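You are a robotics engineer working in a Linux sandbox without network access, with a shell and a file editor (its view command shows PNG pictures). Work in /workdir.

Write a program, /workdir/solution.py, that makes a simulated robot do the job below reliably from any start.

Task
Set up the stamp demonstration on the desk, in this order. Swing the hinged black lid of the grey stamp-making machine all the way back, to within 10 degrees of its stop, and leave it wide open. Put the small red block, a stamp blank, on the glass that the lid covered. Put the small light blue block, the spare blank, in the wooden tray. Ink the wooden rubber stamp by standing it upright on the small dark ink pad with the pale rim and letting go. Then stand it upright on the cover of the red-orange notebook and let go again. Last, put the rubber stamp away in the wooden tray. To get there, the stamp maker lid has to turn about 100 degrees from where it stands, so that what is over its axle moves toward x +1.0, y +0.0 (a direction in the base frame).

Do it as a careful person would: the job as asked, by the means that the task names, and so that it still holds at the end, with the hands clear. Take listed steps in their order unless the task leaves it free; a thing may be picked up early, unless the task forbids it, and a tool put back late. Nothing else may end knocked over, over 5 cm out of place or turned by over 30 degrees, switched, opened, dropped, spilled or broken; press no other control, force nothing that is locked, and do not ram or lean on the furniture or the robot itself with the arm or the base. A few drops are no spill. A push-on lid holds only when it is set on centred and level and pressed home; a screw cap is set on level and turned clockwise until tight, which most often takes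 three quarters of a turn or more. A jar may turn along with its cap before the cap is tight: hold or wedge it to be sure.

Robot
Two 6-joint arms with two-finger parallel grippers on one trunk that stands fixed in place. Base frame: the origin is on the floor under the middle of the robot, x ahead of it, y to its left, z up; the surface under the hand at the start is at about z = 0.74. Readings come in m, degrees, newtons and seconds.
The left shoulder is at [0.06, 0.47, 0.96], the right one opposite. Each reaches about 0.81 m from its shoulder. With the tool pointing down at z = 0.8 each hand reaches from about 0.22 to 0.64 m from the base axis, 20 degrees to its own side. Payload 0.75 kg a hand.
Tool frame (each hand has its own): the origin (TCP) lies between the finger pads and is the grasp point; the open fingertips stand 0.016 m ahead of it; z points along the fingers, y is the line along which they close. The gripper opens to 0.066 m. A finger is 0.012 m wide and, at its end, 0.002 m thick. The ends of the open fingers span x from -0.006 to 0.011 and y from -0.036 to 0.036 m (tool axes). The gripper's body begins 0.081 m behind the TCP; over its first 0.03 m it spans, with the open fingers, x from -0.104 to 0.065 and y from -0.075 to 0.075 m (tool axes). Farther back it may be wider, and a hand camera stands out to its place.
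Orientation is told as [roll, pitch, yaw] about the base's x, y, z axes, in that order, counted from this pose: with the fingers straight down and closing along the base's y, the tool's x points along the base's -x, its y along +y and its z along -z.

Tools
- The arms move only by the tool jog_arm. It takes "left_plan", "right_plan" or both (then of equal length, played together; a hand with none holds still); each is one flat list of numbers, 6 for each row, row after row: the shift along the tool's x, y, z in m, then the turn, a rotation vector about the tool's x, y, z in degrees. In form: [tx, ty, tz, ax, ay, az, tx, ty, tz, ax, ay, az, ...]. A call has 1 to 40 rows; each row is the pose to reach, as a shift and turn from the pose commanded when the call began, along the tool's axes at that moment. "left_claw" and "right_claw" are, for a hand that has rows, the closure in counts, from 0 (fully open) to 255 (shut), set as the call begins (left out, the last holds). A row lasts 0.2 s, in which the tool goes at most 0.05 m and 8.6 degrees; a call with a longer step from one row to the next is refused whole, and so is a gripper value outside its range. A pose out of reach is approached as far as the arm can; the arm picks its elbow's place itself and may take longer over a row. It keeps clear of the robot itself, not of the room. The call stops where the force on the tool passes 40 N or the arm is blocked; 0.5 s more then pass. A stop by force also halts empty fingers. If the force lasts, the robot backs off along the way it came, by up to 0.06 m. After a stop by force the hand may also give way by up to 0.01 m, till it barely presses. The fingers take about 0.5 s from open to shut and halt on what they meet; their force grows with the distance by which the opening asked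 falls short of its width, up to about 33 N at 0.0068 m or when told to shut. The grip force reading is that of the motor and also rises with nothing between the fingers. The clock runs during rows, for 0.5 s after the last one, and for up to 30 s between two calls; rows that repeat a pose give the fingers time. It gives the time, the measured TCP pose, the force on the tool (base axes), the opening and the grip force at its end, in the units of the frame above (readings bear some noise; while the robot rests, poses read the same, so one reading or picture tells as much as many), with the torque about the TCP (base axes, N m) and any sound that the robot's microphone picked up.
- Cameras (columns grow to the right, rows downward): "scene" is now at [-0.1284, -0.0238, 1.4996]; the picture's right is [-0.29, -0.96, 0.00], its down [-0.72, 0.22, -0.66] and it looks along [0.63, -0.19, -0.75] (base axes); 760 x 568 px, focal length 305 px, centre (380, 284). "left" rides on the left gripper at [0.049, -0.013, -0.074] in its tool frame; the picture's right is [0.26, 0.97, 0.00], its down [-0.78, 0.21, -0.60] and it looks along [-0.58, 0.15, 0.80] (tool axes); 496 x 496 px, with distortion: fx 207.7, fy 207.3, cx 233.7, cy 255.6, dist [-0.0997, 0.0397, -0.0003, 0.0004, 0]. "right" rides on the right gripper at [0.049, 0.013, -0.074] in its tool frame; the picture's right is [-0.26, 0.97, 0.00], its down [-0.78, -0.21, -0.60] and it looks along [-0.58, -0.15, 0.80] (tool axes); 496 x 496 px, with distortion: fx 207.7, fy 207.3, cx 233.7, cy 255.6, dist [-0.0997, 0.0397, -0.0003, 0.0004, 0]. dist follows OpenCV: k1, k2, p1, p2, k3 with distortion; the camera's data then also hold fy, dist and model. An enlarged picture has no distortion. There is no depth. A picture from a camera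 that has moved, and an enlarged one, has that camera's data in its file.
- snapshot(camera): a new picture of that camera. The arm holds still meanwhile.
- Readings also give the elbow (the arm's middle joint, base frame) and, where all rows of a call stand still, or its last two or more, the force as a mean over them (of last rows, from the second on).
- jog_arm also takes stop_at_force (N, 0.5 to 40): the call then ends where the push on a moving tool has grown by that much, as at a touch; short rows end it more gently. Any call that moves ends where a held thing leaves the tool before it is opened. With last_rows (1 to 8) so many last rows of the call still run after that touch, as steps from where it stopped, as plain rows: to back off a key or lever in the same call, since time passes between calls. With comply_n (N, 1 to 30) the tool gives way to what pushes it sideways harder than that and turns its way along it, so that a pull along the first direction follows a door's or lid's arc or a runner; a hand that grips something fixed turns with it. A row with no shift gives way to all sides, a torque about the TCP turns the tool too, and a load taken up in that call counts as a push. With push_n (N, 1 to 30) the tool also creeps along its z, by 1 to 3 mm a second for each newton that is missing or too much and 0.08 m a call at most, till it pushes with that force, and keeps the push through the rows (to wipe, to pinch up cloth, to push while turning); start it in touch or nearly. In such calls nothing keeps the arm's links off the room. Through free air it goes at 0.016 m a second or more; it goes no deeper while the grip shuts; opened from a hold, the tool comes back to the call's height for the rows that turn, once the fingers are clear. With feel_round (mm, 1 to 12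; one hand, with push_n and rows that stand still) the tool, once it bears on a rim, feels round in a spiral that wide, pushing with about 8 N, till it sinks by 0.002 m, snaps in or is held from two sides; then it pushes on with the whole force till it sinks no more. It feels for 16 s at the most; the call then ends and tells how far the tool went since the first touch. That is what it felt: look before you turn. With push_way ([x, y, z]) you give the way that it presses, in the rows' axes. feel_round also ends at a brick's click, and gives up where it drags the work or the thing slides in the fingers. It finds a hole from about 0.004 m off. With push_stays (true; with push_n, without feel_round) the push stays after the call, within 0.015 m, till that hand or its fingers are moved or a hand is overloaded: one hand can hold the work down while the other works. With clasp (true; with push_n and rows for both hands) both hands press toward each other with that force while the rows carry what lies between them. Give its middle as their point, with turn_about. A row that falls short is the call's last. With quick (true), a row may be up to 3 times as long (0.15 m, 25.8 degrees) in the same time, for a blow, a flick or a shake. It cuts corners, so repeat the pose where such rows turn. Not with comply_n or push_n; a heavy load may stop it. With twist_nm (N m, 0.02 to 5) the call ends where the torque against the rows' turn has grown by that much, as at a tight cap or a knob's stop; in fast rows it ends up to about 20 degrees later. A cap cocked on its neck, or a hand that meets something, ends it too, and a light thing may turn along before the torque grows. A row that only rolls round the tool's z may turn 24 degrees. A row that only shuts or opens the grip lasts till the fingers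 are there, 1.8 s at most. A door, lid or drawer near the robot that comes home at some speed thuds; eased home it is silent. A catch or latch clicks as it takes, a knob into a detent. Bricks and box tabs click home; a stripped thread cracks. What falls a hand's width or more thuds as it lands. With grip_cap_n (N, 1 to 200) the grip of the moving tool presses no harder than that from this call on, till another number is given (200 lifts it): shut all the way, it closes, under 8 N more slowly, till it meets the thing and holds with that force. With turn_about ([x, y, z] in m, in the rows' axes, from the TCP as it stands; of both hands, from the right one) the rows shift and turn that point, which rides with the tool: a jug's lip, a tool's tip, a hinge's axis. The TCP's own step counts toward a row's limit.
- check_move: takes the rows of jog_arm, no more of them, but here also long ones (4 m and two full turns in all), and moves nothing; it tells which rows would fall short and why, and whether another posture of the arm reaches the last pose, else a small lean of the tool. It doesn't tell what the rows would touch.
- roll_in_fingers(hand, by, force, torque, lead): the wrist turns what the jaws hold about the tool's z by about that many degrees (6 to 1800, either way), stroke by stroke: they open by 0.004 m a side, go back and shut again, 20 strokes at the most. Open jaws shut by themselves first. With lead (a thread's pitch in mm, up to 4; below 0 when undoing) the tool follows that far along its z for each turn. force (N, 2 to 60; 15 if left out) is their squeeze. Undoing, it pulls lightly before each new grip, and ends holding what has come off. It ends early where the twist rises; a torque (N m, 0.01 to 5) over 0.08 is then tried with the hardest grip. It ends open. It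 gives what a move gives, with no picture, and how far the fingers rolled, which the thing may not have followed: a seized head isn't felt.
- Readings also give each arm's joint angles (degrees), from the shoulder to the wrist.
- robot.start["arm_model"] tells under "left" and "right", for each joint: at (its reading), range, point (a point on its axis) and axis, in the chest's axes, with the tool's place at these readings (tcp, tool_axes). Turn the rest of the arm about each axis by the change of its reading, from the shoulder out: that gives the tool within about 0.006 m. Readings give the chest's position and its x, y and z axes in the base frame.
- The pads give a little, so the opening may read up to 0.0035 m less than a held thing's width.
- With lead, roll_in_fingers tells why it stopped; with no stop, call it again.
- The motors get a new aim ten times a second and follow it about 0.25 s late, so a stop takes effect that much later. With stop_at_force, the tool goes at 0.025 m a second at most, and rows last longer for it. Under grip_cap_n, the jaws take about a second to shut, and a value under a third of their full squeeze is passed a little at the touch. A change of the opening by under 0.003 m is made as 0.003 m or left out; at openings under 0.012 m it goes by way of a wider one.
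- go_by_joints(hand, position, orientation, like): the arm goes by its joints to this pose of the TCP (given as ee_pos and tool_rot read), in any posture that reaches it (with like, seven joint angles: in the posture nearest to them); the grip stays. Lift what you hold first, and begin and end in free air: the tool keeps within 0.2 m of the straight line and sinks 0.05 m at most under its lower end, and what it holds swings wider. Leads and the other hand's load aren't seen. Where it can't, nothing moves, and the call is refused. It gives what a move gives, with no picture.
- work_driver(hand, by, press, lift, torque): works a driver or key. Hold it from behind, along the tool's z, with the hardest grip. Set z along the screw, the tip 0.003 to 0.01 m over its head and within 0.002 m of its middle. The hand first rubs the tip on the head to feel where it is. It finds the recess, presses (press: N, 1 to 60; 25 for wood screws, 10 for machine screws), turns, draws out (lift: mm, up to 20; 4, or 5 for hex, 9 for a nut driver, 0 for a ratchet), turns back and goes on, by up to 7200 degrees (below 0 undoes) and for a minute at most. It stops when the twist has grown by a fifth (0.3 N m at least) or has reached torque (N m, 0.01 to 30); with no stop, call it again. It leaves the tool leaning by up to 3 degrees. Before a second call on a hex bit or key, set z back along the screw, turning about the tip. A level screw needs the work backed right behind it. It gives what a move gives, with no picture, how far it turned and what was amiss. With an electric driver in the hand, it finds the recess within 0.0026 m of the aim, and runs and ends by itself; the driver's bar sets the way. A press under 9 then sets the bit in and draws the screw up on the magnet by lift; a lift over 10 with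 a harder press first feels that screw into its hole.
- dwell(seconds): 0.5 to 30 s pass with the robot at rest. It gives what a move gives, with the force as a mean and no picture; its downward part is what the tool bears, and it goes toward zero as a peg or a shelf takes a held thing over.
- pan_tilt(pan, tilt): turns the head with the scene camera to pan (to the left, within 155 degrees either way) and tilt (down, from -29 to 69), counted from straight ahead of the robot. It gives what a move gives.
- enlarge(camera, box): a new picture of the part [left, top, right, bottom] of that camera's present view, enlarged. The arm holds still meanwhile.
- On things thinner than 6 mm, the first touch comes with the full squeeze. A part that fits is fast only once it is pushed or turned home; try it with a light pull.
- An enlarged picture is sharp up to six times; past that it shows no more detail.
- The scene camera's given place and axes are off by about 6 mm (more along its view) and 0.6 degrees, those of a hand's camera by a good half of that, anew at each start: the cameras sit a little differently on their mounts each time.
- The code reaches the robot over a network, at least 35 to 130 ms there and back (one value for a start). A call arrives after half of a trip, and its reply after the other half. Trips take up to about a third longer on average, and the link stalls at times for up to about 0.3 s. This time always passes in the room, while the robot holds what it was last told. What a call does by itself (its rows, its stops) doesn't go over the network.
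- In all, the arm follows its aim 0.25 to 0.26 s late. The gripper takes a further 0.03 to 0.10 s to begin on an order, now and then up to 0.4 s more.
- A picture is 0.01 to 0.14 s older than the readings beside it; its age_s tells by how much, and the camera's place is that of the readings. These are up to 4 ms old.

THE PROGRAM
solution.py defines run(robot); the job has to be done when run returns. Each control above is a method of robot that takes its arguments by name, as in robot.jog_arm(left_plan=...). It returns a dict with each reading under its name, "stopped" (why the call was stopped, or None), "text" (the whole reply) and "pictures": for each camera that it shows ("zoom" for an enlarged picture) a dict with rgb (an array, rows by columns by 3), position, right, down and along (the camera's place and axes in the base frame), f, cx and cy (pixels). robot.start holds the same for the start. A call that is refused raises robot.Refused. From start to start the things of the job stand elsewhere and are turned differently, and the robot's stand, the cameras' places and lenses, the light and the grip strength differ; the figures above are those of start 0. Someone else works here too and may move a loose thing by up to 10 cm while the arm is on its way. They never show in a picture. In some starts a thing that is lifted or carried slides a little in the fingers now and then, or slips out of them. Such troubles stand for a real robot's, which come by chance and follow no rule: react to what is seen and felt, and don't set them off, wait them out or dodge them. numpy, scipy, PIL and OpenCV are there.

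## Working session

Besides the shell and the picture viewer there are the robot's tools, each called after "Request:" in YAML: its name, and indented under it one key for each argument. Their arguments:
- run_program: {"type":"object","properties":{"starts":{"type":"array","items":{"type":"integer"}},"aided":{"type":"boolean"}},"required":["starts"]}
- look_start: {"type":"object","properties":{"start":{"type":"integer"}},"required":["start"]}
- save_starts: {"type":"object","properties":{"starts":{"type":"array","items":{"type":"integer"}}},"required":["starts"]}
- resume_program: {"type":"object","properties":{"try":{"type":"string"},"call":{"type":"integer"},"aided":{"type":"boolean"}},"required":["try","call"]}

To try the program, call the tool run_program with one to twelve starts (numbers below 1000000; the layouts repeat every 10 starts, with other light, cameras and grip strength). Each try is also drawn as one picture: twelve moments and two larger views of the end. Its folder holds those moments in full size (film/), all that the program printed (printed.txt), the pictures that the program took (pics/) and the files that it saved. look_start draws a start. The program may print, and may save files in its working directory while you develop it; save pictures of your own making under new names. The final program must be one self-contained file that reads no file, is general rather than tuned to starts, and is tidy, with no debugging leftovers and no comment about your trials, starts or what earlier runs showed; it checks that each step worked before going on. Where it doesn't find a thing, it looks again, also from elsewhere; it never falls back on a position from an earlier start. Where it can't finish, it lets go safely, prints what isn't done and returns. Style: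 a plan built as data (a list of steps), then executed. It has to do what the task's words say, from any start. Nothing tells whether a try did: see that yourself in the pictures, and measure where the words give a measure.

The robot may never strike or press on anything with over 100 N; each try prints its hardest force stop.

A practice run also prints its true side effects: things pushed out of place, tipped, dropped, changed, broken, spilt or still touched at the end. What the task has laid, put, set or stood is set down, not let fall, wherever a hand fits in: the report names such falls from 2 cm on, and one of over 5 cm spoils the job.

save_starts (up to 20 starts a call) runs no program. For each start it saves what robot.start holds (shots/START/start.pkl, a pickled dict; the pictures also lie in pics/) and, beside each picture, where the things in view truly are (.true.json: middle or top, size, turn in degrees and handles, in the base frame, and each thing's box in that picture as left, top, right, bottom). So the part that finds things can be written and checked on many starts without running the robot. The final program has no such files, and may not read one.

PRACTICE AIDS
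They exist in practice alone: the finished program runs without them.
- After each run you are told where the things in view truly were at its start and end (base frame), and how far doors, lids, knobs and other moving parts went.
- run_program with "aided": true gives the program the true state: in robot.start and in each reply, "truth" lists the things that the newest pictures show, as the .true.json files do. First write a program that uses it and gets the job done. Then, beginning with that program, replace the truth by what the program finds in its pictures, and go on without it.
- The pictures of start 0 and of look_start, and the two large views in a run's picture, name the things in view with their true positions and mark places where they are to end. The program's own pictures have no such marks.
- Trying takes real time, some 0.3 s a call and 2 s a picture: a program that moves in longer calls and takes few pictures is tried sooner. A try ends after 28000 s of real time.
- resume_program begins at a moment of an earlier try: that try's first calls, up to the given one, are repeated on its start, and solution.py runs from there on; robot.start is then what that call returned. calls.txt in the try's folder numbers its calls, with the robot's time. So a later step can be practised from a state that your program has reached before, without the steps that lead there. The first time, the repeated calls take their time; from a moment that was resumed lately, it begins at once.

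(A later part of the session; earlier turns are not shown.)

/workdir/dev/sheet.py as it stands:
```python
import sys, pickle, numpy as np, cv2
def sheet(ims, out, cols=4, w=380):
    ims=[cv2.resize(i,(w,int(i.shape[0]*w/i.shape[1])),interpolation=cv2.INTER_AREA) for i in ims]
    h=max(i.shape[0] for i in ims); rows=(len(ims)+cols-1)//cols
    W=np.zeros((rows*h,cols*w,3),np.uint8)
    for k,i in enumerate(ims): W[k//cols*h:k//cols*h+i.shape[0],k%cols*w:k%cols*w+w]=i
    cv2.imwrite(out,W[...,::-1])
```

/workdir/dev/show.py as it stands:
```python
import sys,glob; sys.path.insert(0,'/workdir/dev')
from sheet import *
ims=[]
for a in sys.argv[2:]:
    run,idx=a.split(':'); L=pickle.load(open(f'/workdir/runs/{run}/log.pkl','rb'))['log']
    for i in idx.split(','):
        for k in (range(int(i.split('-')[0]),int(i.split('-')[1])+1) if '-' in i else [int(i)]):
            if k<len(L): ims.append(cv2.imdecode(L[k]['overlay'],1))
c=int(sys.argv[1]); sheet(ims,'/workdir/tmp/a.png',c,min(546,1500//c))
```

Request:
run_program:
  starts: [116,220,221,222,223,224,225,226,227,228,229,231]
  aided: true

```text
start 116: the program ran to its end; ended at 354 s after 252 calls; force stops 0; side effects: none; picture: runs/011_start116/film.png
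truly, at the start (base frame, m): stamp maker lid middle [0.571, -0.13, 0.872], turned to -0.0 degrees (shut 0.0, open 100.0); self-inking stamp blank middle [0.45, -0.461, 0.759], turned 47.0 degrees; self-inking stamp blank middle [0.638, -0.461, 0.759], turned -45.0 degrees; finished work tray middle [0.532, 0.189, 0.752], turned 4.0 degrees; rubber stamp middle [0.426, -0.327, 0.777], turned -118.0 degrees; ink pad middle [0.383, -0.051, 0.747], turned 153.0 degrees; pocket notebook middle [0.274, -0.268, 0.744], turned -68.0 degrees; flash key of the stamp maker middle [0.48, -0.218, 0.835], slid to -0.0 (shut 0.0, open 0.004); order clipboard middle [0.39, 0.39, 0.744], turned -90.0 degrees
truly, at the end (base frame, m): stamp maker lid middle [0.659, -0.13, 0.983], turned to 98.4 degrees (shut 0.0, open 100.0); self-inking stamp blank middle [0.584, -0.127, 0.851], turned -179.0 degrees; stamp maker glass top [0.58, -0.13, 0.832], turned -90.0 degrees; self-inking stamp blank middle [0.493, 0.185, 0.764], turned 95.0 degrees; finished work tray middle [0.533, 0.189, 0.752], turned 4.0 degrees; rubber stamp middle [0.572, 0.191, 0.782], turned 4.0 degrees; ink pad middle [0.383, -0.05, 0.747], turned 153.0 degrees; pocket notebook middle [0.275, -0.267, 0.744], turned -68.0 degrees; order clipboard middle [0.39, 0.39, 0.744], turned -90.0 degrees; flash key of the stamp maker middle [0.48, -0.218, 0.835], slid to -0.0 (shut 0.0, open 0.004); invitation sample album middle [0.402, 0.765, 0.762], turned -98.0 degrees
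truly, parts that move: stamp maker lid turns from 0 (shut) to 100 (open) degrees: -0 at the start, -0 to 98.4 on the way, 98.4 at the end; flash key of the stamp maker slides from 0 (shut) to 4 (open) mm: -0 at the start, -0 to -0 on the way, -0 at the end; stamp maker power switch turns from -25 (shut) to 25 (open) degrees: -25 at the start, -25 to -25 on the way, -25 at the end
looks 116 real 703s
red bl h0/-1 t2 blue b h0/-0 t0 blue b h-1/0 t1 rubber h1/1 t1 rubber h-0/-1 t1 rubber h0/-1 t0 rubber h-2/-1 t0

start 220: the program ran to its end; ended at 332 s after 234 calls; force stops 0; side effects: none; picture: runs/011_start220/film.png
truly, at the start (base frame, m): stamp maker lid middle [0.571, -0.13, 0.872], turned to -0.0 degrees (shut 0.0, open 100.0); self-inking stamp blank middle [0.465, -0.306, 0.759], turned 7.0 degrees; self-inking stamp blank middle [0.641, -0.313, 0.759], turned 49.0 degrees; finished work tray middle [0.531, 0.137, 0.752], turned -152.0 degrees; rubber stamp middle [0.375, -0.398, 0.777], turned -167.0 degrees; ink pad middle [0.31, -0.011, 0.747], turned 114.0 degrees; pocket notebook middle [0.276, -0.224, 0.744], turned -179.0 degrees; flash key of the stamp maker middle [0.48, -0.218, 0.835], slid to -0.0 (shut 0.0, open 0.004); order clipboard middle [0.39, 0.39, 0.744], turned -90.0 degrees
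truly, at the end (base frame, m): stamp maker lid middle [0.66, -0.13, 0.983], turned to 99.3 degrees (shut 0.0, open 100.0); self-inking stamp blank middle [0.582, -0.131, 0.851], turned 177.0 degrees; stamp maker glass top [0.58, -0.13, 0.832], turned -90.0 degrees; self-inking stamp blank middle [0.5, 0.116, 0.764], turned 117.0 degrees; finished work tray middle [0.532, 0.136, 0.752], turned -152.0 degrees; rubber stamp middle [0.569, 0.154, 0.782], turned 19.0 degrees; ink pad middle [0.31, -0.011, 0.747], turned 114.0 degrees; pocket notebook middle [0.275, -0.224, 0.744], turned -179.0 degrees; order clipboard middle [0.39, 0.39, 0.744], turned -90.0 degrees; flash key of the stamp maker middle [0.48, -0.218, 0.835], slid to -0.0 (shut 0.0, open 0.004); invitation sample album middle [0.402, 0.765, 0.762], turned -98.0 degrees
truly, parts that move: stamp maker lid turns from 0 (shut) to 100 (open) degrees: -0 at the start, -0 to 99.3 on the way, 99.3 at the end; flash key of the stamp maker slides from 0 (shut) to 4 (open) mm: -0 at the start, -0 to -0 on the way, -0 at the end; stamp maker power switch turns from -25 (shut) to 25 (open) degrees: -25 at the start, -25 to -25 on the way, -25 at the end
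looks 106 real 620s
red bl h-0/-2 t1 blue b h0/-3 t0 blue b h-1/-1 t1 rubber h3/1 t1 rubber h1/2 t2 rubber h-1/-2 t0
put the blue blank in the tray: the blue blank has been moved

start 221: the program ran to its end; ended at 344 s after 250 calls; force stops 0; side effects: none; picture: runs/011_start221/film.png
truly, at the start (base frame, m): stamp maker lid middle [0.521, -0.08, 0.872], turned to -0.0 degrees (shut 0.0, open 100.0); self-inking stamp blank middle [0.387, -0.251, 0.759], turned 169.0 degrees; self-inking stamp blank middle [0.562, -0.242, 0.759], turned -77.0 degrees; finished work tray middle [0.537, 0.138, 0.752], turned 176.0 degrees; rubber stamp middle [0.304, -0.282, 0.777], turned -23.0 degrees; ink pad middle [0.235, 0.229, 0.747], turned -15.0 degrees; pocket notebook middle [0.301, -0.114, 0.744], turned -31.0 degrees; flash key of the stamp maker middle [0.43, -0.168, 0.835], slid to -0.0 (shut 0.0, open 0.004); order clipboard middle [0.34, 0.44, 0.744], turned -90.0 degrees; stamp maker power switch middle [0.54, 0.012, 0.85], turned to -25.0 degrees (shut -25.0, open 25.0)
truly, at the end (base frame, m): stamp maker lid middle [0.61, -0.08, 0.983], turned to 99.2 degrees (shut 0.0, open 100.0); self-inking stamp blank middle [0.528, -0.078, 0.851], turned -1.0 degrees; stamp maker glass top [0.53, -0.08, 0.832], turned -90.0 degrees; self-inking stamp blank middle [0.498, 0.138, 0.764], turned -94.0 degrees; finished work tray middle [0.538, 0.137, 0.752], turned 175.0 degrees; rubber stamp middle [0.579, 0.133, 0.782], turned 5.0 degrees; ink pad middle [0.236, 0.228, 0.747], turned -15.0 degrees; pocket notebook middle [0.301, -0.114, 0.744], turned -31.0 degrees; order clipboard middle [0.34, 0.44, 0.744], turned -90.0 degrees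; flash key of the stamp maker middle [0.43, -0.168, 0.835], slid to -0.0 (shut 0.0, open 0.004)
truly, parts that move: stamp maker lid turns from 0 (shut) to 100 (open) degrees: -0 at the start, -0 to 99.2 on the way, 99.2 at the end; flash key of the stamp maker slides from 0 (shut) to 4 (open) mm: -0 at the start, -0 to -0 on the way, -0 at the end; stamp maker power switch turns from -25 (shut) to 25 (open) degrees: -25 at the start, -25 to -25 on the way, -25 at the end
looks 119 real 690s
red bl h-0/1 t4 blue b h0/1 t1 blue b h-0/0 t1 rubber h0/-2 t0 rubber h-1/2 t1 rubber h1/1 t0 rubber h-0/-2 t2

start 222: the program ran to its end; ended at 365 s after 240 calls; force stops 1, the hardest at 40 N; side effects: none; picture: runs/011_start222/film.png
truly, at the start (base frame, m): stamp maker lid middle [0.571, -0.08, 0.872], turned to -0.0 degrees (shut 0.0, open 100.0); self-inking stamp blank middle [0.597, -0.251, 0.759], turned 104.0 degrees; self-inking stamp blank middle [0.702, -0.328, 0.759], turned -106.0 degrees; finished work tray middle [0.521, 0.149, 0.752], turned 34.0 degrees; rubber stamp middle [0.42, -0.266, 0.777], turned 179.0 degrees; ink pad middle [0.352, 0.031, 0.747], turned -73.0 degrees; pocket notebook middle [0.265, -0.134, 0.744], turned 44.0 degrees; flash key of the stamp maker middle [0.48, -0.168, 0.835], slid to -0.0 (shut 0.0, open 0.004); order clipboard middle [0.39, 0.44, 0.744], turned -90.0 degrees
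truly, at the end (base frame, m): stamp maker lid middle [0.661, -0.08, 0.983], turned to 100.0 degrees (shut 0.0, open 100.0); self-inking stamp blank middle [0.582, -0.076, 0.851], turned 0.0 degrees; stamp maker glass top [0.58, -0.08, 0.832], turned -90.0 degrees; self-inking stamp blank middle [0.492, 0.124, 0.764], turned -56.0 degrees; finished work tray middle [0.522, 0.148, 0.752], turned 34.0 degrees; rubber stamp middle [0.556, 0.17, 0.782], turned -156.0 degrees; ink pad middle [0.352, 0.031, 0.747], turned -73.0 degrees; pocket notebook middle [0.265, -0.134, 0.744], turned 43.0 degrees; order clipboard middle [0.39, 0.44, 0.744], turned -90.0 degrees; flash key of the stamp maker middle [0.48, -0.168, 0.835], slid to -0.0 (shut 0.0, open 0.004)
truly, parts that move: stamp maker lid turns from 0 (shut) to 100 (open) degrees: -0 at the start, -0 to 100 on the way, 100 at the end; flash key of the stamp maker slides from 0 (shut) to 4 (open) mm: -0 at the start, -0 to -0 on the way, -0 at the end; stamp maker power switch turns from -25 (shut) to 25 (open) degrees: -25 at the start, -25 to -25 on the way, -25 at the end
looks 109 real 696s
red bl h-0/-2 t1 blue b h0/3 t2 blue b h-0/-1 t1 rubber h3/2 t0 rubber h1/2 t0 rubber h0/0 t1
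put the blue blank in the tray: the blue blank has been moved

start 223: the program ran to its end; ended at 389 s after 283 calls; force stops 0; side effects: none; picture: runs/011_start223/film.png
truly, at the start (base frame, m): stamp maker lid middle [0.521, -0.08, 0.872], turned to -0.0 degrees (shut 0.0, open 100.0); self-inking stamp blank middle [0.46, -0.319, 0.759], turned 108.0 degrees; self-inking stamp blank middle [0.617, -0.315, 0.759], turned 8.0 degrees; finished work tray middle [0.56, 0.21, 0.752], turned 93.0 degrees; rubber stamp middle [0.387, -0.354, 0.777], turned -127.0 degrees; ink pad middle [0.219, 0.068, 0.747], turned 103.0 degrees; pocket notebook middle [0.227, -0.146, 0.744], turned -19.0 degrees; flash key of the stamp maker middle [0.43, -0.168, 0.835], slid to -0.0 (shut 0.0, open 0.004); order clipboard middle [0.34, 0.44, 0.744], turned -90.0 degrees
truly, at the end (base frame, m): stamp maker lid middle [0.609, -0.08, 0.983], turned to 98.8 degrees (shut 0.0, open 100.0); self-inking stamp blank middle [0.53, -0.08, 0.851], turned 180.0 degrees; stamp maker glass top [0.53, -0.08, 0.832], turned -90.0 degrees; self-inking stamp blank middle [0.562, 0.249, 0.764], turned 3.0 degrees; finished work tray middle [0.562, 0.209, 0.752], turned 93.0 degrees; rubber stamp middle [0.567, 0.17, 0.782], turned 83.0 degrees; ink pad middle [0.219, 0.068, 0.747], turned 103.0 degrees; pocket notebook middle [0.227, -0.145, 0.744], turned -19.0 degrees; order clipboard middle [0.34, 0.44, 0.744], turned -90.0 degrees; flash key of the stamp maker middle [0.43, -0.168, 0.835], slid to -0.0 (shut 0.0, open 0.004); stamp offer sign middle [0.76, 0.402, 1.05], turned -78.0 degrees
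truly, parts that move: stamp maker lid turns from 0 (shut) to 100 (open) degrees: -0 at the start, -0 to 98.8 on the way, 98.8 at the end; flash key of the stamp maker slides from 0 (shut) to 4 (open) mm: -0 at the start, -0 to -0 on the way, -0 at the end; stamp maker power switch turns from -25 (shut) to 25 (open) degrees: -25 at the start, -25 to -25 on the way, -25 at the end
looks 126 real 725s
red bl h-0/1 t2 blue b h0/44 t0 blue b h2/44 t0 rubber h5/-1 t5 rubber h3/-3 t0 rubber h3/0 t0
put the blue blank in the tray: the blue blank has not come down on its place
put the blue blank in the tray: the blue blank has not come down on its place
put the blue blank in the tray: the blue blank has not come down on its place
put the blue blank in the tray: the blue blank has not come down on its place

start 224: the program ran to its end; ended at 303 s after 227 calls; force stops 0; side effects: none; picture: runs/011_start224/film.png
truly, at the start (base frame, m): stamp maker lid middle [0.571, -0.13, 0.872], turned to -0.0 degrees (shut 0.0, open 100.0); self-inking stamp blank middle [0.518, -0.432, 0.759], turned 162.0 degrees; self-inking stamp blank middle [0.651, -0.359, 0.759], turned 82.0 degrees; finished work tray middle [0.567, 0.144, 0.752], turned 7.0 degrees; rubber stamp middle [0.423, -0.454, 0.777], turned -162.0 degrees; ink pad middle [0.343, -0.048, 0.747], turned -136.0 degrees; pocket notebook middle [0.287, -0.187, 0.744], turned 115.0 degrees; flash key of the stamp maker middle [0.48, -0.218, 0.835], slid to -0.0 (shut 0.0, open 0.004); order clipboard middle [0.39, 0.39, 0.744], turned -90.0 degrees
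truly, at the end (base frame, m): stamp maker lid middle [0.661, -0.13, 0.983], turned to 100.0 degrees (shut 0.0, open 100.0); self-inking stamp blank middle [0.581, -0.132, 0.851], turned 0.0 degrees; stamp maker glass top [0.58, -0.13, 0.832], turned -90.0 degrees; self-inking stamp blank middle [0.529, 0.137, 0.764], turned 97.0 degrees; finished work tray middle [0.569, 0.143, 0.752], turned 7.0 degrees; rubber stamp middle [0.608, 0.146, 0.782], turned -166.0 degrees; ink pad middle [0.343, -0.047, 0.747], turned -136.0 degrees; pocket notebook middle [0.287, -0.186, 0.744], turned 115.0 degrees; order clipboard middle [0.39, 0.39, 0.744], turned -90.0 degrees; flash key of the stamp maker middle [0.48, -0.218, 0.835], slid to -0.0 (shut 0.0, open 0.004); invitation sample album middle [0.402, 0.765, 0.762], turned -98.0 degrees
truly, parts that move: stamp maker lid turns from 0 (shut) to 100 (open) degrees: -0 at the start, -0 to 100 on the way, 100 at the end; flash key of the stamp maker slides from 0 (shut) to 4 (open) mm: -0 at the start, -0 to -0 on the way, -0 at the end; stamp maker power switch turns from -25 (shut) to 25 (open) degrees: -25 at the start, -25 to -25 on the way, -25 at the end
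looks 106 real 584s
red bl h-0/-0 t3 blue b h0/-2 t0 blue b h-0/-1 t2 rubber h2/2 t2 rubber h2/3 t2 rubber h-0/-3 t4

start 225: the program ran to its end; ended at 347 s after 231 calls; force stops 0; side effects: none; picture: runs/011_start225/film.png
truly, at the start (base frame, m): stamp maker lid middle [0.571, -0.08, 0.872], turned to -0.0 degrees (shut 0.0, open 100.0); self-inking stamp blank middle [0.631, -0.289, 0.759], turned 171.0 degrees; self-inking stamp blank middle [0.673, -0.372, 0.759], turned -134.0 degrees; finished work tray middle [0.515, 0.129, 0.752], turned -163.0 degrees; rubber stamp middle [0.426, -0.341, 0.777], turned -152.0 degrees; ink pad middle [0.229, 0.086, 0.747], turned 102.0 degrees; pocket notebook middle [0.337, -0.094, 0.744], turned 132.0 degrees; flash key of the stamp maker middle [0.48, -0.168, 0.835], slid to -0.0 (shut 0.0, open 0.004); order clipboard middle [0.39, 0.44, 0.744], turned -90.0 degrees
truly, at the end (base frame, m): stamp maker lid middle [0.658, -0.08, 0.983], turned to 98.1 degrees (shut 0.0, open 100.0); self-inking stamp blank middle [0.579, -0.081, 0.851], turned 180.0 degrees; stamp maker glass top [0.58, -0.08, 0.832], turned -90.0 degrees; self-inking stamp blank middle [0.477, 0.117, 0.764], turned -73.0 degrees; finished work tray middle [0.516, 0.128, 0.752], turned -163.0 degrees; rubber stamp middle [0.557, 0.138, 0.782], turned -154.0 degrees; ink pad middle [0.229, 0.086, 0.747], turned 102.0 degrees; pocket notebook middle [0.337, -0.094, 0.744], turned 132.0 degrees; order clipboard middle [0.39, 0.44, 0.744], turned -90.0 degrees; flash key of the stamp maker middle [0.48, -0.168, 0.835], slid to -0.0 (shut 0.0, open 0.004)
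truly, parts that move: stamp maker lid turns from 0 (shut) to 100 (open) degrees: -0 at the start, -0 to 98.1 on the way, 98.1 at the end; flash key of the stamp maker slides from 0 (shut) to 4 (open) mm: -0 at the start, -0 to -0 on the way, -0 at the end; stamp maker power switch turns from -25 (shut) to 25 (open) degrees: -25 at the start, -25 to -25 on the way, -25 at the end
looks 104 real 646s
red bl h-0/-1 t1 blue b h0/2 t1 blue b h-0/-0 t2 rubber h-0/3 t4 rubber h2/2 t0 rubber h-1/2 t3

start 226: the program ran to its end; ended at 338 s after 250 calls; force stops 0; side effects: none; picture: runs/011_start226/film.png
truly, at the start (base frame, m): stamp maker lid middle [0.571, -0.13, 0.872], turned to -0.0 degrees (shut 0.0, open 100.0); self-inking stamp blank middle [0.45, -0.461, 0.759], turned 47.0 degrees; self-inking stamp blank middle [0.638, -0.461, 0.759], turned -45.0 degrees; finished work tray middle [0.532, 0.189, 0.752], turned 4.0 degrees; rubber stamp middle [0.426, -0.327, 0.777], turned -118.0 degrees; ink pad middle [0.383, -0.051, 0.747], turned 153.0 degrees; pocket notebook middle [0.274, -0.268, 0.744], turned -68.0 degrees; flash key of the stamp maker middle [0.48, -0.218, 0.835], slid to -0.0 (shut 0.0, open 0.004); order clipboard middle [0.39, 0.39, 0.744], turned -90.0 degrees
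truly, at the end (base frame, m): stamp maker lid middle [0.661, -0.13, 0.983], turned to 100.0 degrees (shut 0.0, open 100.0); self-inking stamp blank middle [0.583, -0.13, 0.851], turned -180.0 degrees; stamp maker glass top [0.58, -0.13, 0.832], turned -90.0 degrees; self-inking stamp blank middle [0.493, 0.186, 0.764], turned 95.0 degrees; finished work tray middle [0.533, 0.188, 0.752], turned 4.0 degrees; rubber stamp middle [0.575, 0.189, 0.782], turned -7.0 degrees; ink pad middle [0.382, -0.052, 0.747], turned 153.0 degrees; pocket notebook middle [0.275, -0.268, 0.744], turned -68.0 degrees; order clipboard middle [0.39, 0.39, 0.744], turned -90.0 degrees; flash key of the stamp maker middle [0.48, -0.218, 0.835], slid to -0.0 (shut 0.0, open 0.004)
truly, parts that move: stamp maker lid turns from 0 (shut) to 100 (open) degrees: -0 at the start, -0 to 100 on the way, 100 at the end; flash key of the stamp maker slides from 0 (shut) to 4 (open) mm: -0 at the start, -0 to -0 on the way, -0 at the end; stamp maker power switch turns from -25 (shut) to 25 (open) degrees: -25 at the start, -25 to -25 on the way, -25 at the end
looks 116 real 641s
red bl h-0/-2 t1 blue b h0/-2 t2 blue b h-1/1 t1 rubber h1/-0 t1 rubber h1/0 t0 rubber h0/-2 t1 rubber h-0/-4 t2

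start 227: the program ran to its end; ended at 307 s after 227 calls; force stops 0; side effects: none; picture: runs/011_start227/film.png
truly, at the start (base frame, m): stamp maker lid middle [0.571, -0.13, 0.872], turned to -0.0 degrees (shut 0.0, open 100.0); self-inking stamp blank middle [0.477, -0.441, 0.759], turned 43.0 degrees; self-inking stamp blank middle [0.487, -0.297, 0.759], turned 51.0 degrees; finished work tray middle [0.504, 0.116, 0.752], turned -19.0 degrees; rubber stamp middle [0.36, -0.369, 0.777], turned -6.0 degrees; ink pad middle [0.25, 0.142, 0.747], turned -87.0 degrees; pocket notebook middle [0.283, -0.21, 0.744], turned -90.0 degrees; flash key of the stamp maker middle [0.48, -0.218, 0.835], slid to -0.0 (shut 0.0, open 0.004); order clipboard middle [0.39, 0.39, 0.744], turned -90.0 degrees
truly, at the end (base frame, m): stamp maker lid middle [0.661, -0.13, 0.983], turned to 100.0 degrees (shut 0.0, open 100.0); self-inking stamp blank middle [0.581, -0.129, 0.851], turned 180.0 degrees; stamp maker glass top [0.58, -0.13, 0.832], turned -90.0 degrees; self-inking stamp blank middle [0.468, 0.127, 0.764], turned 72.0 degrees; finished work tray middle [0.505, 0.115, 0.752], turned -19.0 degrees; rubber stamp middle [0.544, 0.1, 0.782], turned -9.0 degrees; ink pad middle [0.25, 0.145, 0.747], turned -87.0 degrees; pocket notebook middle [0.282, -0.21, 0.744], turned -90.0 degrees; order clipboard middle [0.39, 0.39, 0.744], turned -90.0 degrees; flash key of the stamp maker middle [0.48, -0.218, 0.835], slid to -0.0 (shut 0.0, open 0.004); invitation sample album middle [0.402, 0.765, 0.762], turned -98.0 degrees
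truly, parts that move: stamp maker lid turns from 0 (shut) to 100 (open) degrees: -0 at the start, -0 to 100 on the way, 100 at the end; flash key of the stamp maker slides from 0 (shut) to 4 (open) mm: -0 at the start, -0 to -0 on the way, -0 at the end; stamp maker power switch turns from -25 (shut) to 25 (open) degrees: -25 at the start, -25 to -25 on the way, -25 at the end
looks 106 real 616s
red bl h-0/-1 t0 blue b h0/-2 t0 blue b h-0/0 t2 rubber h4/2 t0 rubber h2/0 t1 rubber h-1/0 t2

start 228: the program ran to its end; ended at 339 s after 223 calls; force stops 0; side effects: none; picture: runs/011_start228/film.png
truly, at the start (base frame, m): stamp maker lid middle [0.571, -0.13, 0.872], turned to -0.0 degrees (shut 0.0, open 100.0); self-inking stamp blank middle [0.483, -0.287, 0.759], turned -41.0 degrees; self-inking stamp blank middle [0.622, -0.457, 0.759], turned 153.0 degrees; finished work tray middle [0.521, 0.121, 0.752], turned 176.0 degrees; rubber stamp middle [0.379, -0.344, 0.777], turned -115.0 degrees; ink pad middle [0.283, 0.08, 0.747], turned 150.0 degrees; pocket notebook middle [0.338, -0.175, 0.744], turned -84.0 degrees; flash key of the stamp maker middle [0.48, -0.218, 0.835], slid to -0.0 (shut 0.0, open 0.004); order clipboard middle [0.39, 0.39, 0.744], turned -90.0 degrees
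truly, at the end (base frame, m): stamp maker lid middle [0.658, -0.13, 0.983], turned to 98.1 degrees (shut 0.0, open 100.0); self-inking stamp blank middle [0.58, -0.124, 0.851], turned 180.0 degrees; stamp maker glass top [0.58, -0.13, 0.832], turned -90.0 degrees; self-inking stamp blank middle [0.483, 0.121, 0.764], turned -95.0 degrees; finished work tray middle [0.523, 0.12, 0.752], turned 176.0 degrees; rubber stamp middle [0.562, 0.117, 0.782], turned -174.0 degrees; ink pad middle [0.282, 0.079, 0.747], turned 150.0 degrees; pocket notebook middle [0.338, -0.175, 0.744], turned -84.0 degrees; order clipboard middle [0.39, 0.39, 0.744], turned -90.0 degrees; flash key of the stamp maker middle [0.48, -0.218, 0.835], slid to -0.0 (shut 0.0, open 0.004); invitation sample album middle [0.402, 0.765, 0.762], turned -98.0 degrees
truly, parts that move: stamp maker lid turns from 0 (shut) to 100 (open) degrees: -0 at the start, -0 to 98.1 on the way, 98.1 at the end; flash key of the stamp maker slides from 0 (shut) to 4 (open) mm: -0 at the start, -0 to -0 on the way, -0 at the end; stamp maker power switch turns from -25 (shut) to 25 (open) degrees: -25 at the start, -25 to -25 on the way, -25 at the end
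looks 104 real 616s
red bl h-0/1 t4 blue b h0/1 t1 blue b h-1/0 t2 rubber h1/-0 t2 rubber h1/-3 t1 rubber h-1/-1 t1

start 229: the program ran to its end; ended at 351 s after 229 calls; force stops 0; side effects: none; picture: runs/011_start229/film.png
truly, at the start (base frame, m): stamp maker lid middle [0.521, -0.08, 0.872], turned to -0.0 degrees (shut 0.0, open 100.0); self-inking stamp blank middle [0.481, -0.236, 0.759], turned -134.0 degrees; self-inking stamp blank middle [0.712, -0.305, 0.759], turned 70.0 degrees; finished work tray middle [0.513, 0.16, 0.752], turned 96.0 degrees; rubber stamp middle [0.399, -0.277, 0.777], turned -41.0 degrees; ink pad middle [0.322, 0.165, 0.747], turned 70.0 degrees; pocket notebook middle [0.285, -0.113, 0.744], turned -175.0 degrees; flash key of the stamp maker middle [0.43, -0.168, 0.835], slid to -0.0 (shut 0.0, open 0.004); order clipboard middle [0.34, 0.44, 0.744], turned -90.0 degrees
truly, at the end (base frame, m): stamp maker lid middle [0.611, -0.08, 0.983], turned to 100.0 degrees (shut 0.0, open 100.0); self-inking stamp blank middle [0.535, -0.079, 0.851], turned -179.0 degrees; stamp maker glass top [0.53, -0.08, 0.832], turned -90.0 degrees; self-inking stamp blank middle [0.51, 0.2, 0.764], turned -173.0 degrees; finished work tray middle [0.514, 0.159, 0.752], turned 96.0 degrees; rubber stamp middle [0.518, 0.118, 0.782], turned -93.0 degrees; ink pad middle [0.322, 0.169, 0.747], turned 70.0 degrees; pocket notebook middle [0.286, -0.114, 0.744], turned -175.0 degrees; order clipboard middle [0.34, 0.44, 0.744], turned -90.0 degrees; flash key of the stamp maker middle [0.43, -0.168, 0.835], slid to -0.0 (shut 0.0, open 0.004); stamp offer sign middle [0.76, 0.402, 1.05], turned -78.0 degrees
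truly, parts that move: stamp maker lid turns from 0 (shut) to 100 (open) degrees: -0 at the start, -0 to 100 on the way, 100 at the end; flash key of the stamp maker slides from 0 (shut) to 4 (open) mm: -0 at the start, -0 to -0 on the way, -0 at the end; stamp maker power switch turns from -25 (shut) to 25 (open) degrees: -25 at the start, -25 to -25 on the way, -25 at the end
looks 105 real 649s
red bl h-0/-2 t1 blue b h0/1 t2 blue b h-1/1 t3 rubber h1/4 t1 rubber h1/2 t2 rubber h-1/2 t4

start 231: the program ran to its end; ended at 398 s after 288 calls; force stops 0; side effects: none; picture: runs/011_start231/film.png
truly, at the start (base frame, m): stamp maker lid middle [0.521, -0.08, 0.872], turned to -0.0 degrees (shut 0.0, open 100.0); self-inking stamp blank middle [0.387, -0.251, 0.759], turned 168.0 degrees; self-inking stamp blank middle [0.562, -0.242, 0.759], turned -77.0 degrees; finished work tray middle [0.537, 0.138, 0.752], turned 175.0 degrees; rubber stamp middle [0.304, -0.282, 0.777], turned -23.0 degrees; ink pad middle [0.235, 0.229, 0.747], turned -15.0 degrees; pocket notebook middle [0.301, -0.114, 0.744], turned -31.0 degrees; flash key of the stamp maker middle [0.43, -0.168, 0.835], slid to -0.0 (shut 0.0, open 0.004); order clipboard middle [0.34, 0.44, 0.744], turned -90.0 degrees; stamp maker power switch middle [0.54, 0.012, 0.85], turned to -25.0 degrees (shut -25.0, open 25.0)
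truly, at the end (base frame, m): stamp maker lid middle [0.611, -0.08, 0.983], turned to 100.0 degrees (shut 0.0, open 100.0); self-inking stamp blank middle [0.538, -0.083, 0.863], turned -19.0 degrees; stamp maker glass top [0.53, -0.08, 0.832], turned -90.0 degrees; self-inking stamp blank middle [0.49, 0.139, 0.764], turned -94.0 degrees; finished work tray middle [0.538, 0.137, 0.752], turned 176.0 degrees; rubber stamp middle [0.567, 0.135, 0.782], turned 5.0 degrees; ink pad middle [0.235, 0.229, 0.747], turned -15.0 degrees; pocket notebook middle [0.301, -0.114, 0.744], turned -31.0 degrees; order clipboard middle [0.34, 0.44, 0.744], turned -90.0 degrees; flash key of the stamp maker middle [0.43, -0.168, 0.835], slid to -0.0 (shut 0.0, open 0.004)
truly, parts that move: stamp maker lid turns from 0 (shut) to 100 (open) degrees: -0 at the start, -0 to 100 on the way, 100 at the end; flash key of the stamp maker slides from 0 (shut) to 4 (open) mm: -0 at the start, -0 to -0 on the way, -0 at the end; stamp maker power switch turns from -25 (shut) to 25 (open) degrees: -25 at the start, -25 to -25 on the way, -25 at the end
looks 132 real 737s
red bl h-0/26 t96 blue b h0/0 t1 blue b h-4/-4 t1 rubber h0/-2 t0 rubber h2/3 t0 rubber h0/1 t1 rubber h-0/1 t3
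put the red blank on the glass: the red blank slipped out of the fingers
put the red blank on the glass: the red blank has been moved
```

```bash
cd /workdir && awk '/done: swing/{p=1} p{print} /done: put the red/{exit}' runs/011_start231/log.txt | cut -c1-210
```

```text
done: swing the stamp maker's lid all the way back
  [14] scene ('stamp maker',) 0.1s note:1.00/0.6/0 tray:1.00/0.6/0 stam:0.90/1.0/1 red :0.95/1.0/1 rubb:0.99/0.5/0 blue:0.89/1.0/1
         tray: true [0.537, 0.138, 0.752] yaw 175.0 tilt 0 foot 0.74 err [-6.   0.4  0.3] 1 tilt~1
  [15] scene ('red blank',) 0.1s note:1.00/1.0/0 stam:0.96/0.8/2 red :0.97/1.0/0 rubb:0.99/1.0/0 blue:0.81/1.0/0
         red blank: true [0.387, -0.251, 0.759] yaw 168.0 tilt 0 foot 0.74 err [-2.8 -1.3 -0.2] -1 tilt~1
   way red blank direct 1.797820735179612 right relay inf [None, np.float64(1.4884995223333748)]
      r t=90.6 n=2 p=[ 0.318 -0.47   1.099] lag=[ 1.8 -0.  -4.7] 1.2 gap=0.066 q=[ -1. -19. 102.   1.  97.  -1.] 
      r t=93.8 n=13 p=[ 0.395 -0.258  0.831] lag=[-1.8  0.9  3.2] 0.6 gap=0.066 q=[18. 37. 89. 29. 84. 27.] 
  [16] right ('red blank',) 0.1s note:1.00/1.0/2 red :0.99/1.0/1 rubb:0.91/1.0/2 blue:0.97/0.2/1
         red blank: true [0.387, -0.251, 0.759] yaw 168.0 tilt 0 foot 0.74 err [-2.6 -1.4 -0.3] 0 tilt~1
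      r t=95.5 n=4 p=[ 0.394 -0.256  0.81 ] lag=[2.2 2.6 5.6] 0.7 gap=0.066 q=[18. 39. 90. 30. 81. 25.] 
  [17] right ('red blank',) 0.1s note:1.00/0.9/0 red :0.99/1.0/0 rubb:0.89/1.0/0
         red blank: true [0.387, -0.251, 0.759] yaw 168.0 tilt 0 foot 0.74 err [-2.5 -1.5 -0.1] 0 tilt~1
      r t=96.9 n=3 p=[ 0.387 -0.256  0.787] lag=[1.  1.4 5. ] 0.9 gap=0.066 q=[19. 42. 91. 30. 78. 23.] 
  [18] right ('red blank',) 0.1s note:0.98/0.6/0 red :0.97/1.0/0 rubb:0.86/0.9/1
         red blank: true [0.387, -0.251, 0.759] yaw 168.0 tilt 0 foot 0.74 err [-2.3 -1.5 -0. ] 0 tilt~1
      r t=98.3 n=3 p=[ 0.383 -0.253  0.766] lag=[-1.6  0.9  4.1] 0.7 gap=0.066 q=[19. 44. 92. 30. 75. 22.] 
  [19] right ('red blank',) 0.1s note:0.99/0.4/0 red :0.99/1.0/0 rubb:0.90/0.6/1
         red blank: true [0.387, -0.251, 0.759] yaw 168.0 tilt 0 foot 0.74 err [-2.4 -1.4 -0. ] 0 tilt~1
      r t=99.7 n=2 p=[ 0.383 -0.252  0.765] lag=[-1.   1.5  3.6] 0.7 gap=0.0338 q=[19. 44. 92. 30. 75. 22.] 
  [20] right ('red blank',) 0.1s note:0.99/0.4/0 red :0.99/0.7/6 rubb:0.88/0.6/0
         red blank: true [0.387, -0.25, 0.759] yaw 161.0 tilt 2 foot 0.74 err [-2.3 -1.5 -0.1] 0 tilt~2
      r t=101.9 n=7 p=[ 0.391 -0.257  0.8  ] lag=[ -7.3   1.4 -13.7] 2.1 gap=0.0338 q=[19. 41. 90. 29. 80. 25.] 
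  [21] right ('red blank',) 0.1s note:1.00/0.6/0 red :0.98/0.7/0 rubb:0.89/1.0/0
         red blank: true [0.394, -0.255, 0.794] yaw 161.0 tilt 1 foot 0.775 err [-1.8 -2.1  0.3] 0 tilt~1
   way red blank direct 0.25897269501493336 right relay inf [0]
      r t=104.4 n=40 p=[ 0.382 -0.259  0.887] lag=[-86.2 -57.9 -40.7] 128.4 gap=0.0 q=[19. 30. 90. 28. 90. 23.] stopped in row 5 (right hand): the held thing left the tool; the commanded pose is now the measure
put the red blank on the glass: the red blank slipped out of the fingers
  [22] scene ('stamp maker',) 0.5s note:1.00/0.6/0 tray:0.98/0.6/0 stam:0.91/1.0/1 rubb:0.96/0.5/1 blue:0.68/1.0/1 red *:-
         tray: true [0.537, 0.138, 0.752] yaw 175.0 tilt 0 foot 0.74 err [-6.2  0.6  0.2] 1 tilt~1
  [23] scene ('red blank',) 0.4s note:1.00/1.0/1 stam:0.97/0.8/2 rubb:0.97/1.0/1 blue:0.74/1.0/0 red *:-
      r t=108.6 n=12 p=[ 0.32  -0.47   1.101] lag=[ 3.6  1.2 -1.3] 0.9 gap=0.0 q=[ -1. -19. 101.   1.  97.  -0.] 
  [24] scene ('red blank',) 0.6s note:1.00/1.0/0 stam:0.97/0.8/2 rubb:0.99/1.0/1 blue:0.77/1.0/0 red *:-
      r t=112.0 n=11 p=[ 0.271 -0.272  0.95 ] lag=[ 1.6 -1.2  5.7] 1.1 gap=0.0 q=[ 44.  -9. 122.  -0.  67.  25.] 
  [25] right ('red blank',) 0.1s note:1.00/1.0/0 stam:0.60/0.2/0 rubb:0.94/1.0/2 red *:-
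      r t=114.2 n=7 p=[ 0.436 -0.328  0.966] lag=[-4.4  1.4  1.4] 0.5 gap=0.0 q=[21. 11. 95.  0. 75.  0.] 
  [26] right ('red blank',) 0.5s note:1.00/0.3/0 stam:0.82/1.0/2 rubb:0.99/0.4/1 red *:0.99/1.0/1
         red blank: true [0.404, -0.258, 0.771] yaw -179.0 tilt 90 foot 0.74 err [-1.6 -0.4 -1. ] 55 tilt~91
   way red blank direct 1.1018305130597696 right relay inf [None, np.float64(0.6094695544041924)]
      r t=116.4 n=2 p=[ 0.437 -0.328  0.967] lag=[-4.   1.3  1.5] 0.6 gap=0.066 q=[20. 11. 94.  0. 75. -0.] 
      r t=119.6 n=13 p=[ 0.413 -0.263  0.859] lag=[ 0.6 -1.7  4.4] 0.5 gap=0.066 q=[22. 27. 93. 18. 73. 29.] 
  [27] right ('red blank',) 0.1s note:0.99/0.4/0 red :0.00/1.0/0 red ~:0.75/1.0/3 rubb:0.93/1.0/1 blue:0.69/0.8/1
         red blank: true [0.413, -0.292, 0.771] yaw -143.0 tilt 90 foot 0.74 err [-4.4  7.1 -0.2] 11 tilt~90
put the red blank on the glass: the red blank has been moved
  [28] scene ('stamp maker',) 0.5s note:1.00/0.6/0 tray:1.00/0.6/0 stam:0.91/1.0/1 red :0.01/1.0/0 rubb:0.98/0.5/1 blue:0.86/0.7/1 red *:-
         tray: true [0.537, 0.138, 0.752] yaw 175.0 tilt 0 foot 0.74 err [-6.2  0.7  0.2] 1 tilt~1
  [29] scene ('red blank',) 0.4s note:1.00/1.0/0 stam:0.96/0.7/1 red :0.00/1.0/0 rubb:0.98/1.0/1 blue:0.84/0.7/0 red *:-
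         red blank: true [0.426, -0.345, 0.771] yaw 166.0 tilt 90 foot 0.74 err [-17.3  59.9  -0.2] 63 tilt~90
      r t=124.9 n=17 p=[ 0.319 -0.469  1.102] lag=[ 3.1  1.8 -1. ] 0.7 gap=0.066 q=[ -0. -19. 101.   0.  97.  -0.] 
  [30] scene ('red blank',) 0.4s note:1.00/1.0/0 stam:0.97/0.7/1 red :0.00/1.0/0 rubb:0.98/1.0/0 blue:0.84/1.0/0 red *:-
         red blank: true [0.426, -0.345, 0.771] yaw 166.0 tilt 90 foot 0.74 err [-17.3  59.9  -0.3] 64 tilt~90
      r t=128.7 n=13 p=[ 0.44  -0.333  0.966] lag=[-1.6 -3.9  2.4] 0.5 gap=0.066 q=[20. 11. 94. -0. 75.  0.] 
  [31] right ('red blank',) 0.1s note:1.00/0.3/0 red :0.00/1.0/0 red ~:0.77/1.0/10 rubb:1.00/0.4/0 blue:0.93/1.0/0
         red blank: true [0.426, -0.345, 0.771] yaw 166.0 tilt 90 foot 0.74 err [-1.3 -1.7 -0.3] 79 tilt~90
   way red blank direct 0.558951182745062 right relay inf [None, np.float64(0.07177539656929136)]
      r t=130.1 n=2 p=[ 0.44  -0.333  0.966] lag=[-1.2 -3.7  2.5] 0.6 gap=0.066 q=[20. 11. 94. -0. 75.  0.] 
      r t=133.1 n=12 p=[ 0.432 -0.345  0.858] lag=[-0.5  2.3  3.3] 0.8 gap=0.066 q=[14. 28. 92. 10. 78. 27.] 
  [32] right ('red blank',) 0.1s red :0.91/1.0/0 rubb:0.96/0.4/0
         red blank: true [0.426, -0.345, 0.771] yaw 166.0 tilt 90 foot 0.74 err [-1.4 -1.5 -0.5] 70 tilt~90
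      r t=134.7 n=4 p=[ 0.43  -0.346  0.835] lag=[2.1 3.9 7. ] 0.8 gap=0.066 q=[14. 30. 94. 10. 74. 26.] 
  [33] right ('red blank',) 0.1s red :0.90/1.0/0 rubb:0.95/0.3/0
         red blank: true [0.426, -0.345, 0.771] yaw 166.0 tilt 90 foot 0.74 err [-1.6 -1.5 -0.5] 60 tilt~91
      r t=136.3 n=4 p=[ 0.428 -0.348  0.809] lag=[3.6 2.  5.6] 1.0 gap=0.066 q=[14. 33. 95. 10. 71. 25.] 
  [34] right ('red blank',) 0.0s red :0.77/1.0/0
         red blank: true [0.426, -0.345, 0.771] yaw 166.0 tilt 90 foot 0.74 err [-1.6 -1.4 -0.4] 71 tilt~90
      r t=137.9 n=4 p=[ 0.423 -0.346  0.789] lag=[2.8 0.9 5.8] 1.0 gap=0.066 q=[14. 34. 97. 10. 67. 25.] 
  [35] right ('red blank',) 0.0s red :0.74/1.0/0
         red blank: true [0.426, -0.345, 0.771] yaw 166.0 tilt 90 foot 0.74 err [-1.6 -1.3 -0.3] 71 tilt~90
      r t=139.3 n=2 p=[ 0.423 -0.346  0.788] lag=[2.6 0.9 5.3] 0.9 gap=0.033 q=[14. 35. 97. 10. 68. 25.] 
  [36] right ('red blank',) 0.0s red :0.56/0.5/0 red ~:0.99/0.5/0
         red blank: true [0.426, -0.346, 0.771] yaw -116.0 tilt 90 foot 0.74 err [ 1.7 -2.6 -3.3] -89 tilt~84
      r t=141.4 n=7 p=[ 0.426 -0.348  0.824] lag=[ -5.4   0.5 -12.6] 1.5 gap=0.033 q=[14. 31. 95.  9. 73. 26.] 
  [37] right ('red blank',) 0.1s red :0.95/0.5/0 rubb:1.00/0.2/0
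         red blank: true [0.429, -0.348, 0.806] yaw 34.0 tilt 90 foot 0.775 err [ 1.3 -2.7 -2.8] -65 tilt~85
   way red blank direct 0.38757106970108857 right relay inf [0]
      r t=150.6 n=40 p=[ 0.48  -0.208  0.924] lag=[-0.  -2.3  3.1] 0.4 gap=0.033 q=[ 37.  29.  75. -14.  75. -68.] 
      r t=155.4 n=21 p=[ 0.52  -0.08   0.928] lag=[ 0.1 -1.6  1.8] 0.4 gap=0.033 q=[  48.   49.   43.  -25.   79. -110.] 
  [38] right ('red blank', 'stamp maker') 0.1s stam:1.00/0.2/1 red :0.96/0.5/0 blue:0.52/0.7/3
         red blank: true [0.525, -0.083, 0.91] yaw 138.0 tilt 96 foot 0.877 err [-9.   4.  -4.2] -74 tilt~90
      r t=156.8 n=3 p=[ 0.529 -0.082  0.917] lag=[0.  0.2 5.3] 0.4 gap=0.033 q=[  47.   49.   43.  -24.   77. -109.] 
  [39] right ('red blank', 'stamp maker') 0.1s stam:1.00/0.2/1 red :0.96/0.5/0 blue:0.44/0.7/3
         red blank: true [0.536, -0.083, 0.9] yaw 155.0 tilt 96 foot 0.867 err [-8.8  3.9 -5.5] -12 tilt~90
      r t=158.0 n=2 p=[ 0.527 -0.082  0.897] lag=[-0.9 -1.1 -9.9] 1.3 gap=0.033 q=[  47.   50.   46.  -24.   74. -108.] 
  [40] right ('red blank', 'stamp maker') 0.1s stam:0.99/0.2/0 red :0.97/0.5/0 blue:0.52/0.7/2
         red blank: true [0.534, -0.084, 0.88] yaw 151.0 tilt 96 foot 0.847 err [-8.9  4.2 -5.5] 62 tilt~90
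      r t=159.4 n=3 p=[ 0.53  -0.081  0.896] lag=[ 1.7 -0.1  3.9] 0.1 gap=0.033 q=[  47.   50.   46.  -25.   73. -107.] 
      r t=160.4 n=2 p=[ 0.529 -0.081  0.888] lag=[ 1.2 -0.   4.4] 0.3 gap=0.033 q=[  47.   50.   48.  -25.   72. -107.] 
      down 7.1 left 3.0
      r t=161.4 n=2 p=[ 0.529 -0.081  0.886] lag=[1.4 0.5 5.5] 0.6 gap=0.033 q=[  47.   50.   48.  -25.   71. -106.] 
      down 2.9 left 0.1
      r t=162.4 n=2 p=[ 0.529 -0.081  0.881] lag=[ 1.1 -0.   5.1] 0.5 gap=0.033 q=[  47.   50.   49.  -25.   71. -106.] 
      down 4.5 left -4.5
      r t=163.4 n=2 p=[ 0.529 -0.081  0.881] lag=[1.2 0.2 9.1] 0.5 gap=0.033 q=[  47.   50.   49.  -25.   71. -106.] 
      down 0.1 left -4.5
  [41] right ('red blank',) 0.1s stam:0.98/0.2/0 red :0.92/0.5/0 blue:0.43/0.6/1
         red blank: true [0.535, -0.083, 0.865] yaw 161.0 tilt 96 foot 0.832 err [-8.3  4.6 -6.4] -70 tilt~90
RELEASE red bl h-0/26 t96
      r t=165.3 n=4 p=[ 0.529 -0.081  0.879] lag=[0.9 0.1 7.3] 0.4 gap=0.052 q=[  47.   50.   49.  -25.   71. -106.] 
      r t=168.3 n=12 p=[ 0.516 -0.076  0.948] lag=[  1.2  -1.3 -23. ] 2.5 gap=0.052 q=[  49.   48.   39.  -24.   83. -111.] 
  [42] right ('red blank',) 0.1s stam:1.00/0.4/0 red :0.99/1.0/6 blue:0.50/0.8/2
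         red blank: true [0.538, -0.083, 0.863] yaw -19.0 tilt 90 foot 0.832 err [-6.2  1.6  0.3] -23 tilt~90
  [43] scene ('stamp maker', 'red blank') 0.1s tray:0.99/0.8/0 stam:0.91/0.9/1 red :0.99/0.7/1 blue:0.91/1.0/0
         tray: true [0.537, 0.138, 0.752] yaw 175.0 tilt 0 foot 0.74 err [-7.4  2.1  0.1] 1 tilt~1
         red blank: true [0.538, -0.083, 0.863] yaw -19.0 tilt 90 foot 0.832 err [-5.6  1.5  0.5] 25 tilt~90
done: put the red blank on the glass
```

```bash
cd /workdir && grep -n -i -B6 -A6 'force\|blocked' runs/011_start222/log.txt | cut -c1-230 | head -50
```

```text
64-  [11] right () 0.0s tray:0.92/0.4/3 stam:0.96/0.2/2
65-         tray: true [0.521, 0.149, 0.752] yaw 34.0 tilt 0 foot 0.74 err [-0.7  7.5  0. ] 1 tilt~1
66-      r t=65.8 n=8 p=[ 0.604 -0.073  0.982] lag=[-1.6 -0.9  1.2] 0.3 gap=0.0 q=[  49.   44.   70. -101.   48.   24.] 
67-      r t=66.8 n=2 p=[ 0.606 -0.072  0.988] lag=[-0.5 -0.7  0.3] 0.5 gap=0.0 q=[ 49.  44.  69. -99.  48.  24.] 
68-  [12] right () 0.0s 
69-      r t=68.3 n=4 p=[ 0.628 -0.072  0.982] lag=[-2.9 -0.7  1.9] 0.3 gap=0.0 q=[ 47.  47.  64. -99.  46.  21.] 
70:      r t=72.2 n=16 p=[ 0.656 -0.067  0.98 ] lag=[ -6.8   6.9 -19.3] 1.7 gap=0.0 q=[ 42.  47.  59. -86.  30.   8.] stopped in row 16 (right hand): the force on the tool passed its limit at 40 N (the readings are from after the 
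71-      r t=75.8 n=15 p=[ 0.545 -0.09   1.009] lag=[  3.9  -0.8 -12.1] 1.0 gap=0.0 q=[ 49.  27.  91. -99.  37.  26.] 
72-      r t=82.9 n=32 p=[ 0.317 -0.471  1.1  ] lag=[ 1.  -1.5 -2.6] 1.0 gap=0.0 q=[ -1. -19. 102.   1.  96.  -1.] 
73-  [13] scene () 0.2s tray:0.97/0.5/0 stam:0.90/0.7/1 red :0.93/1.0/0 blue:0.96/1.0/0
74-         red blank: true [0.597, -0.251, 0.759] yaw 104.0 tilt 0 foot 0.74 err [ 3.9  7.7 -0.4] 0 tilt~0
75-         blue blank: true [0.702, -0.328, 0.759] yaw -106.0 tilt 0 foot 0.74 err [4.7 9.8 0.1] 0 tilt~1
76-         tray: true [0.521, 0.149, 0.752] yaw 34.0 tilt 0 foot 0.74 err [-0.9  7.5 -0.1] 0 tilt~1
```

```bash
cd /workdir && python3 dev/show.py 3 011_start231:23,24,26,29,32,42
```

```text
(no output)
```

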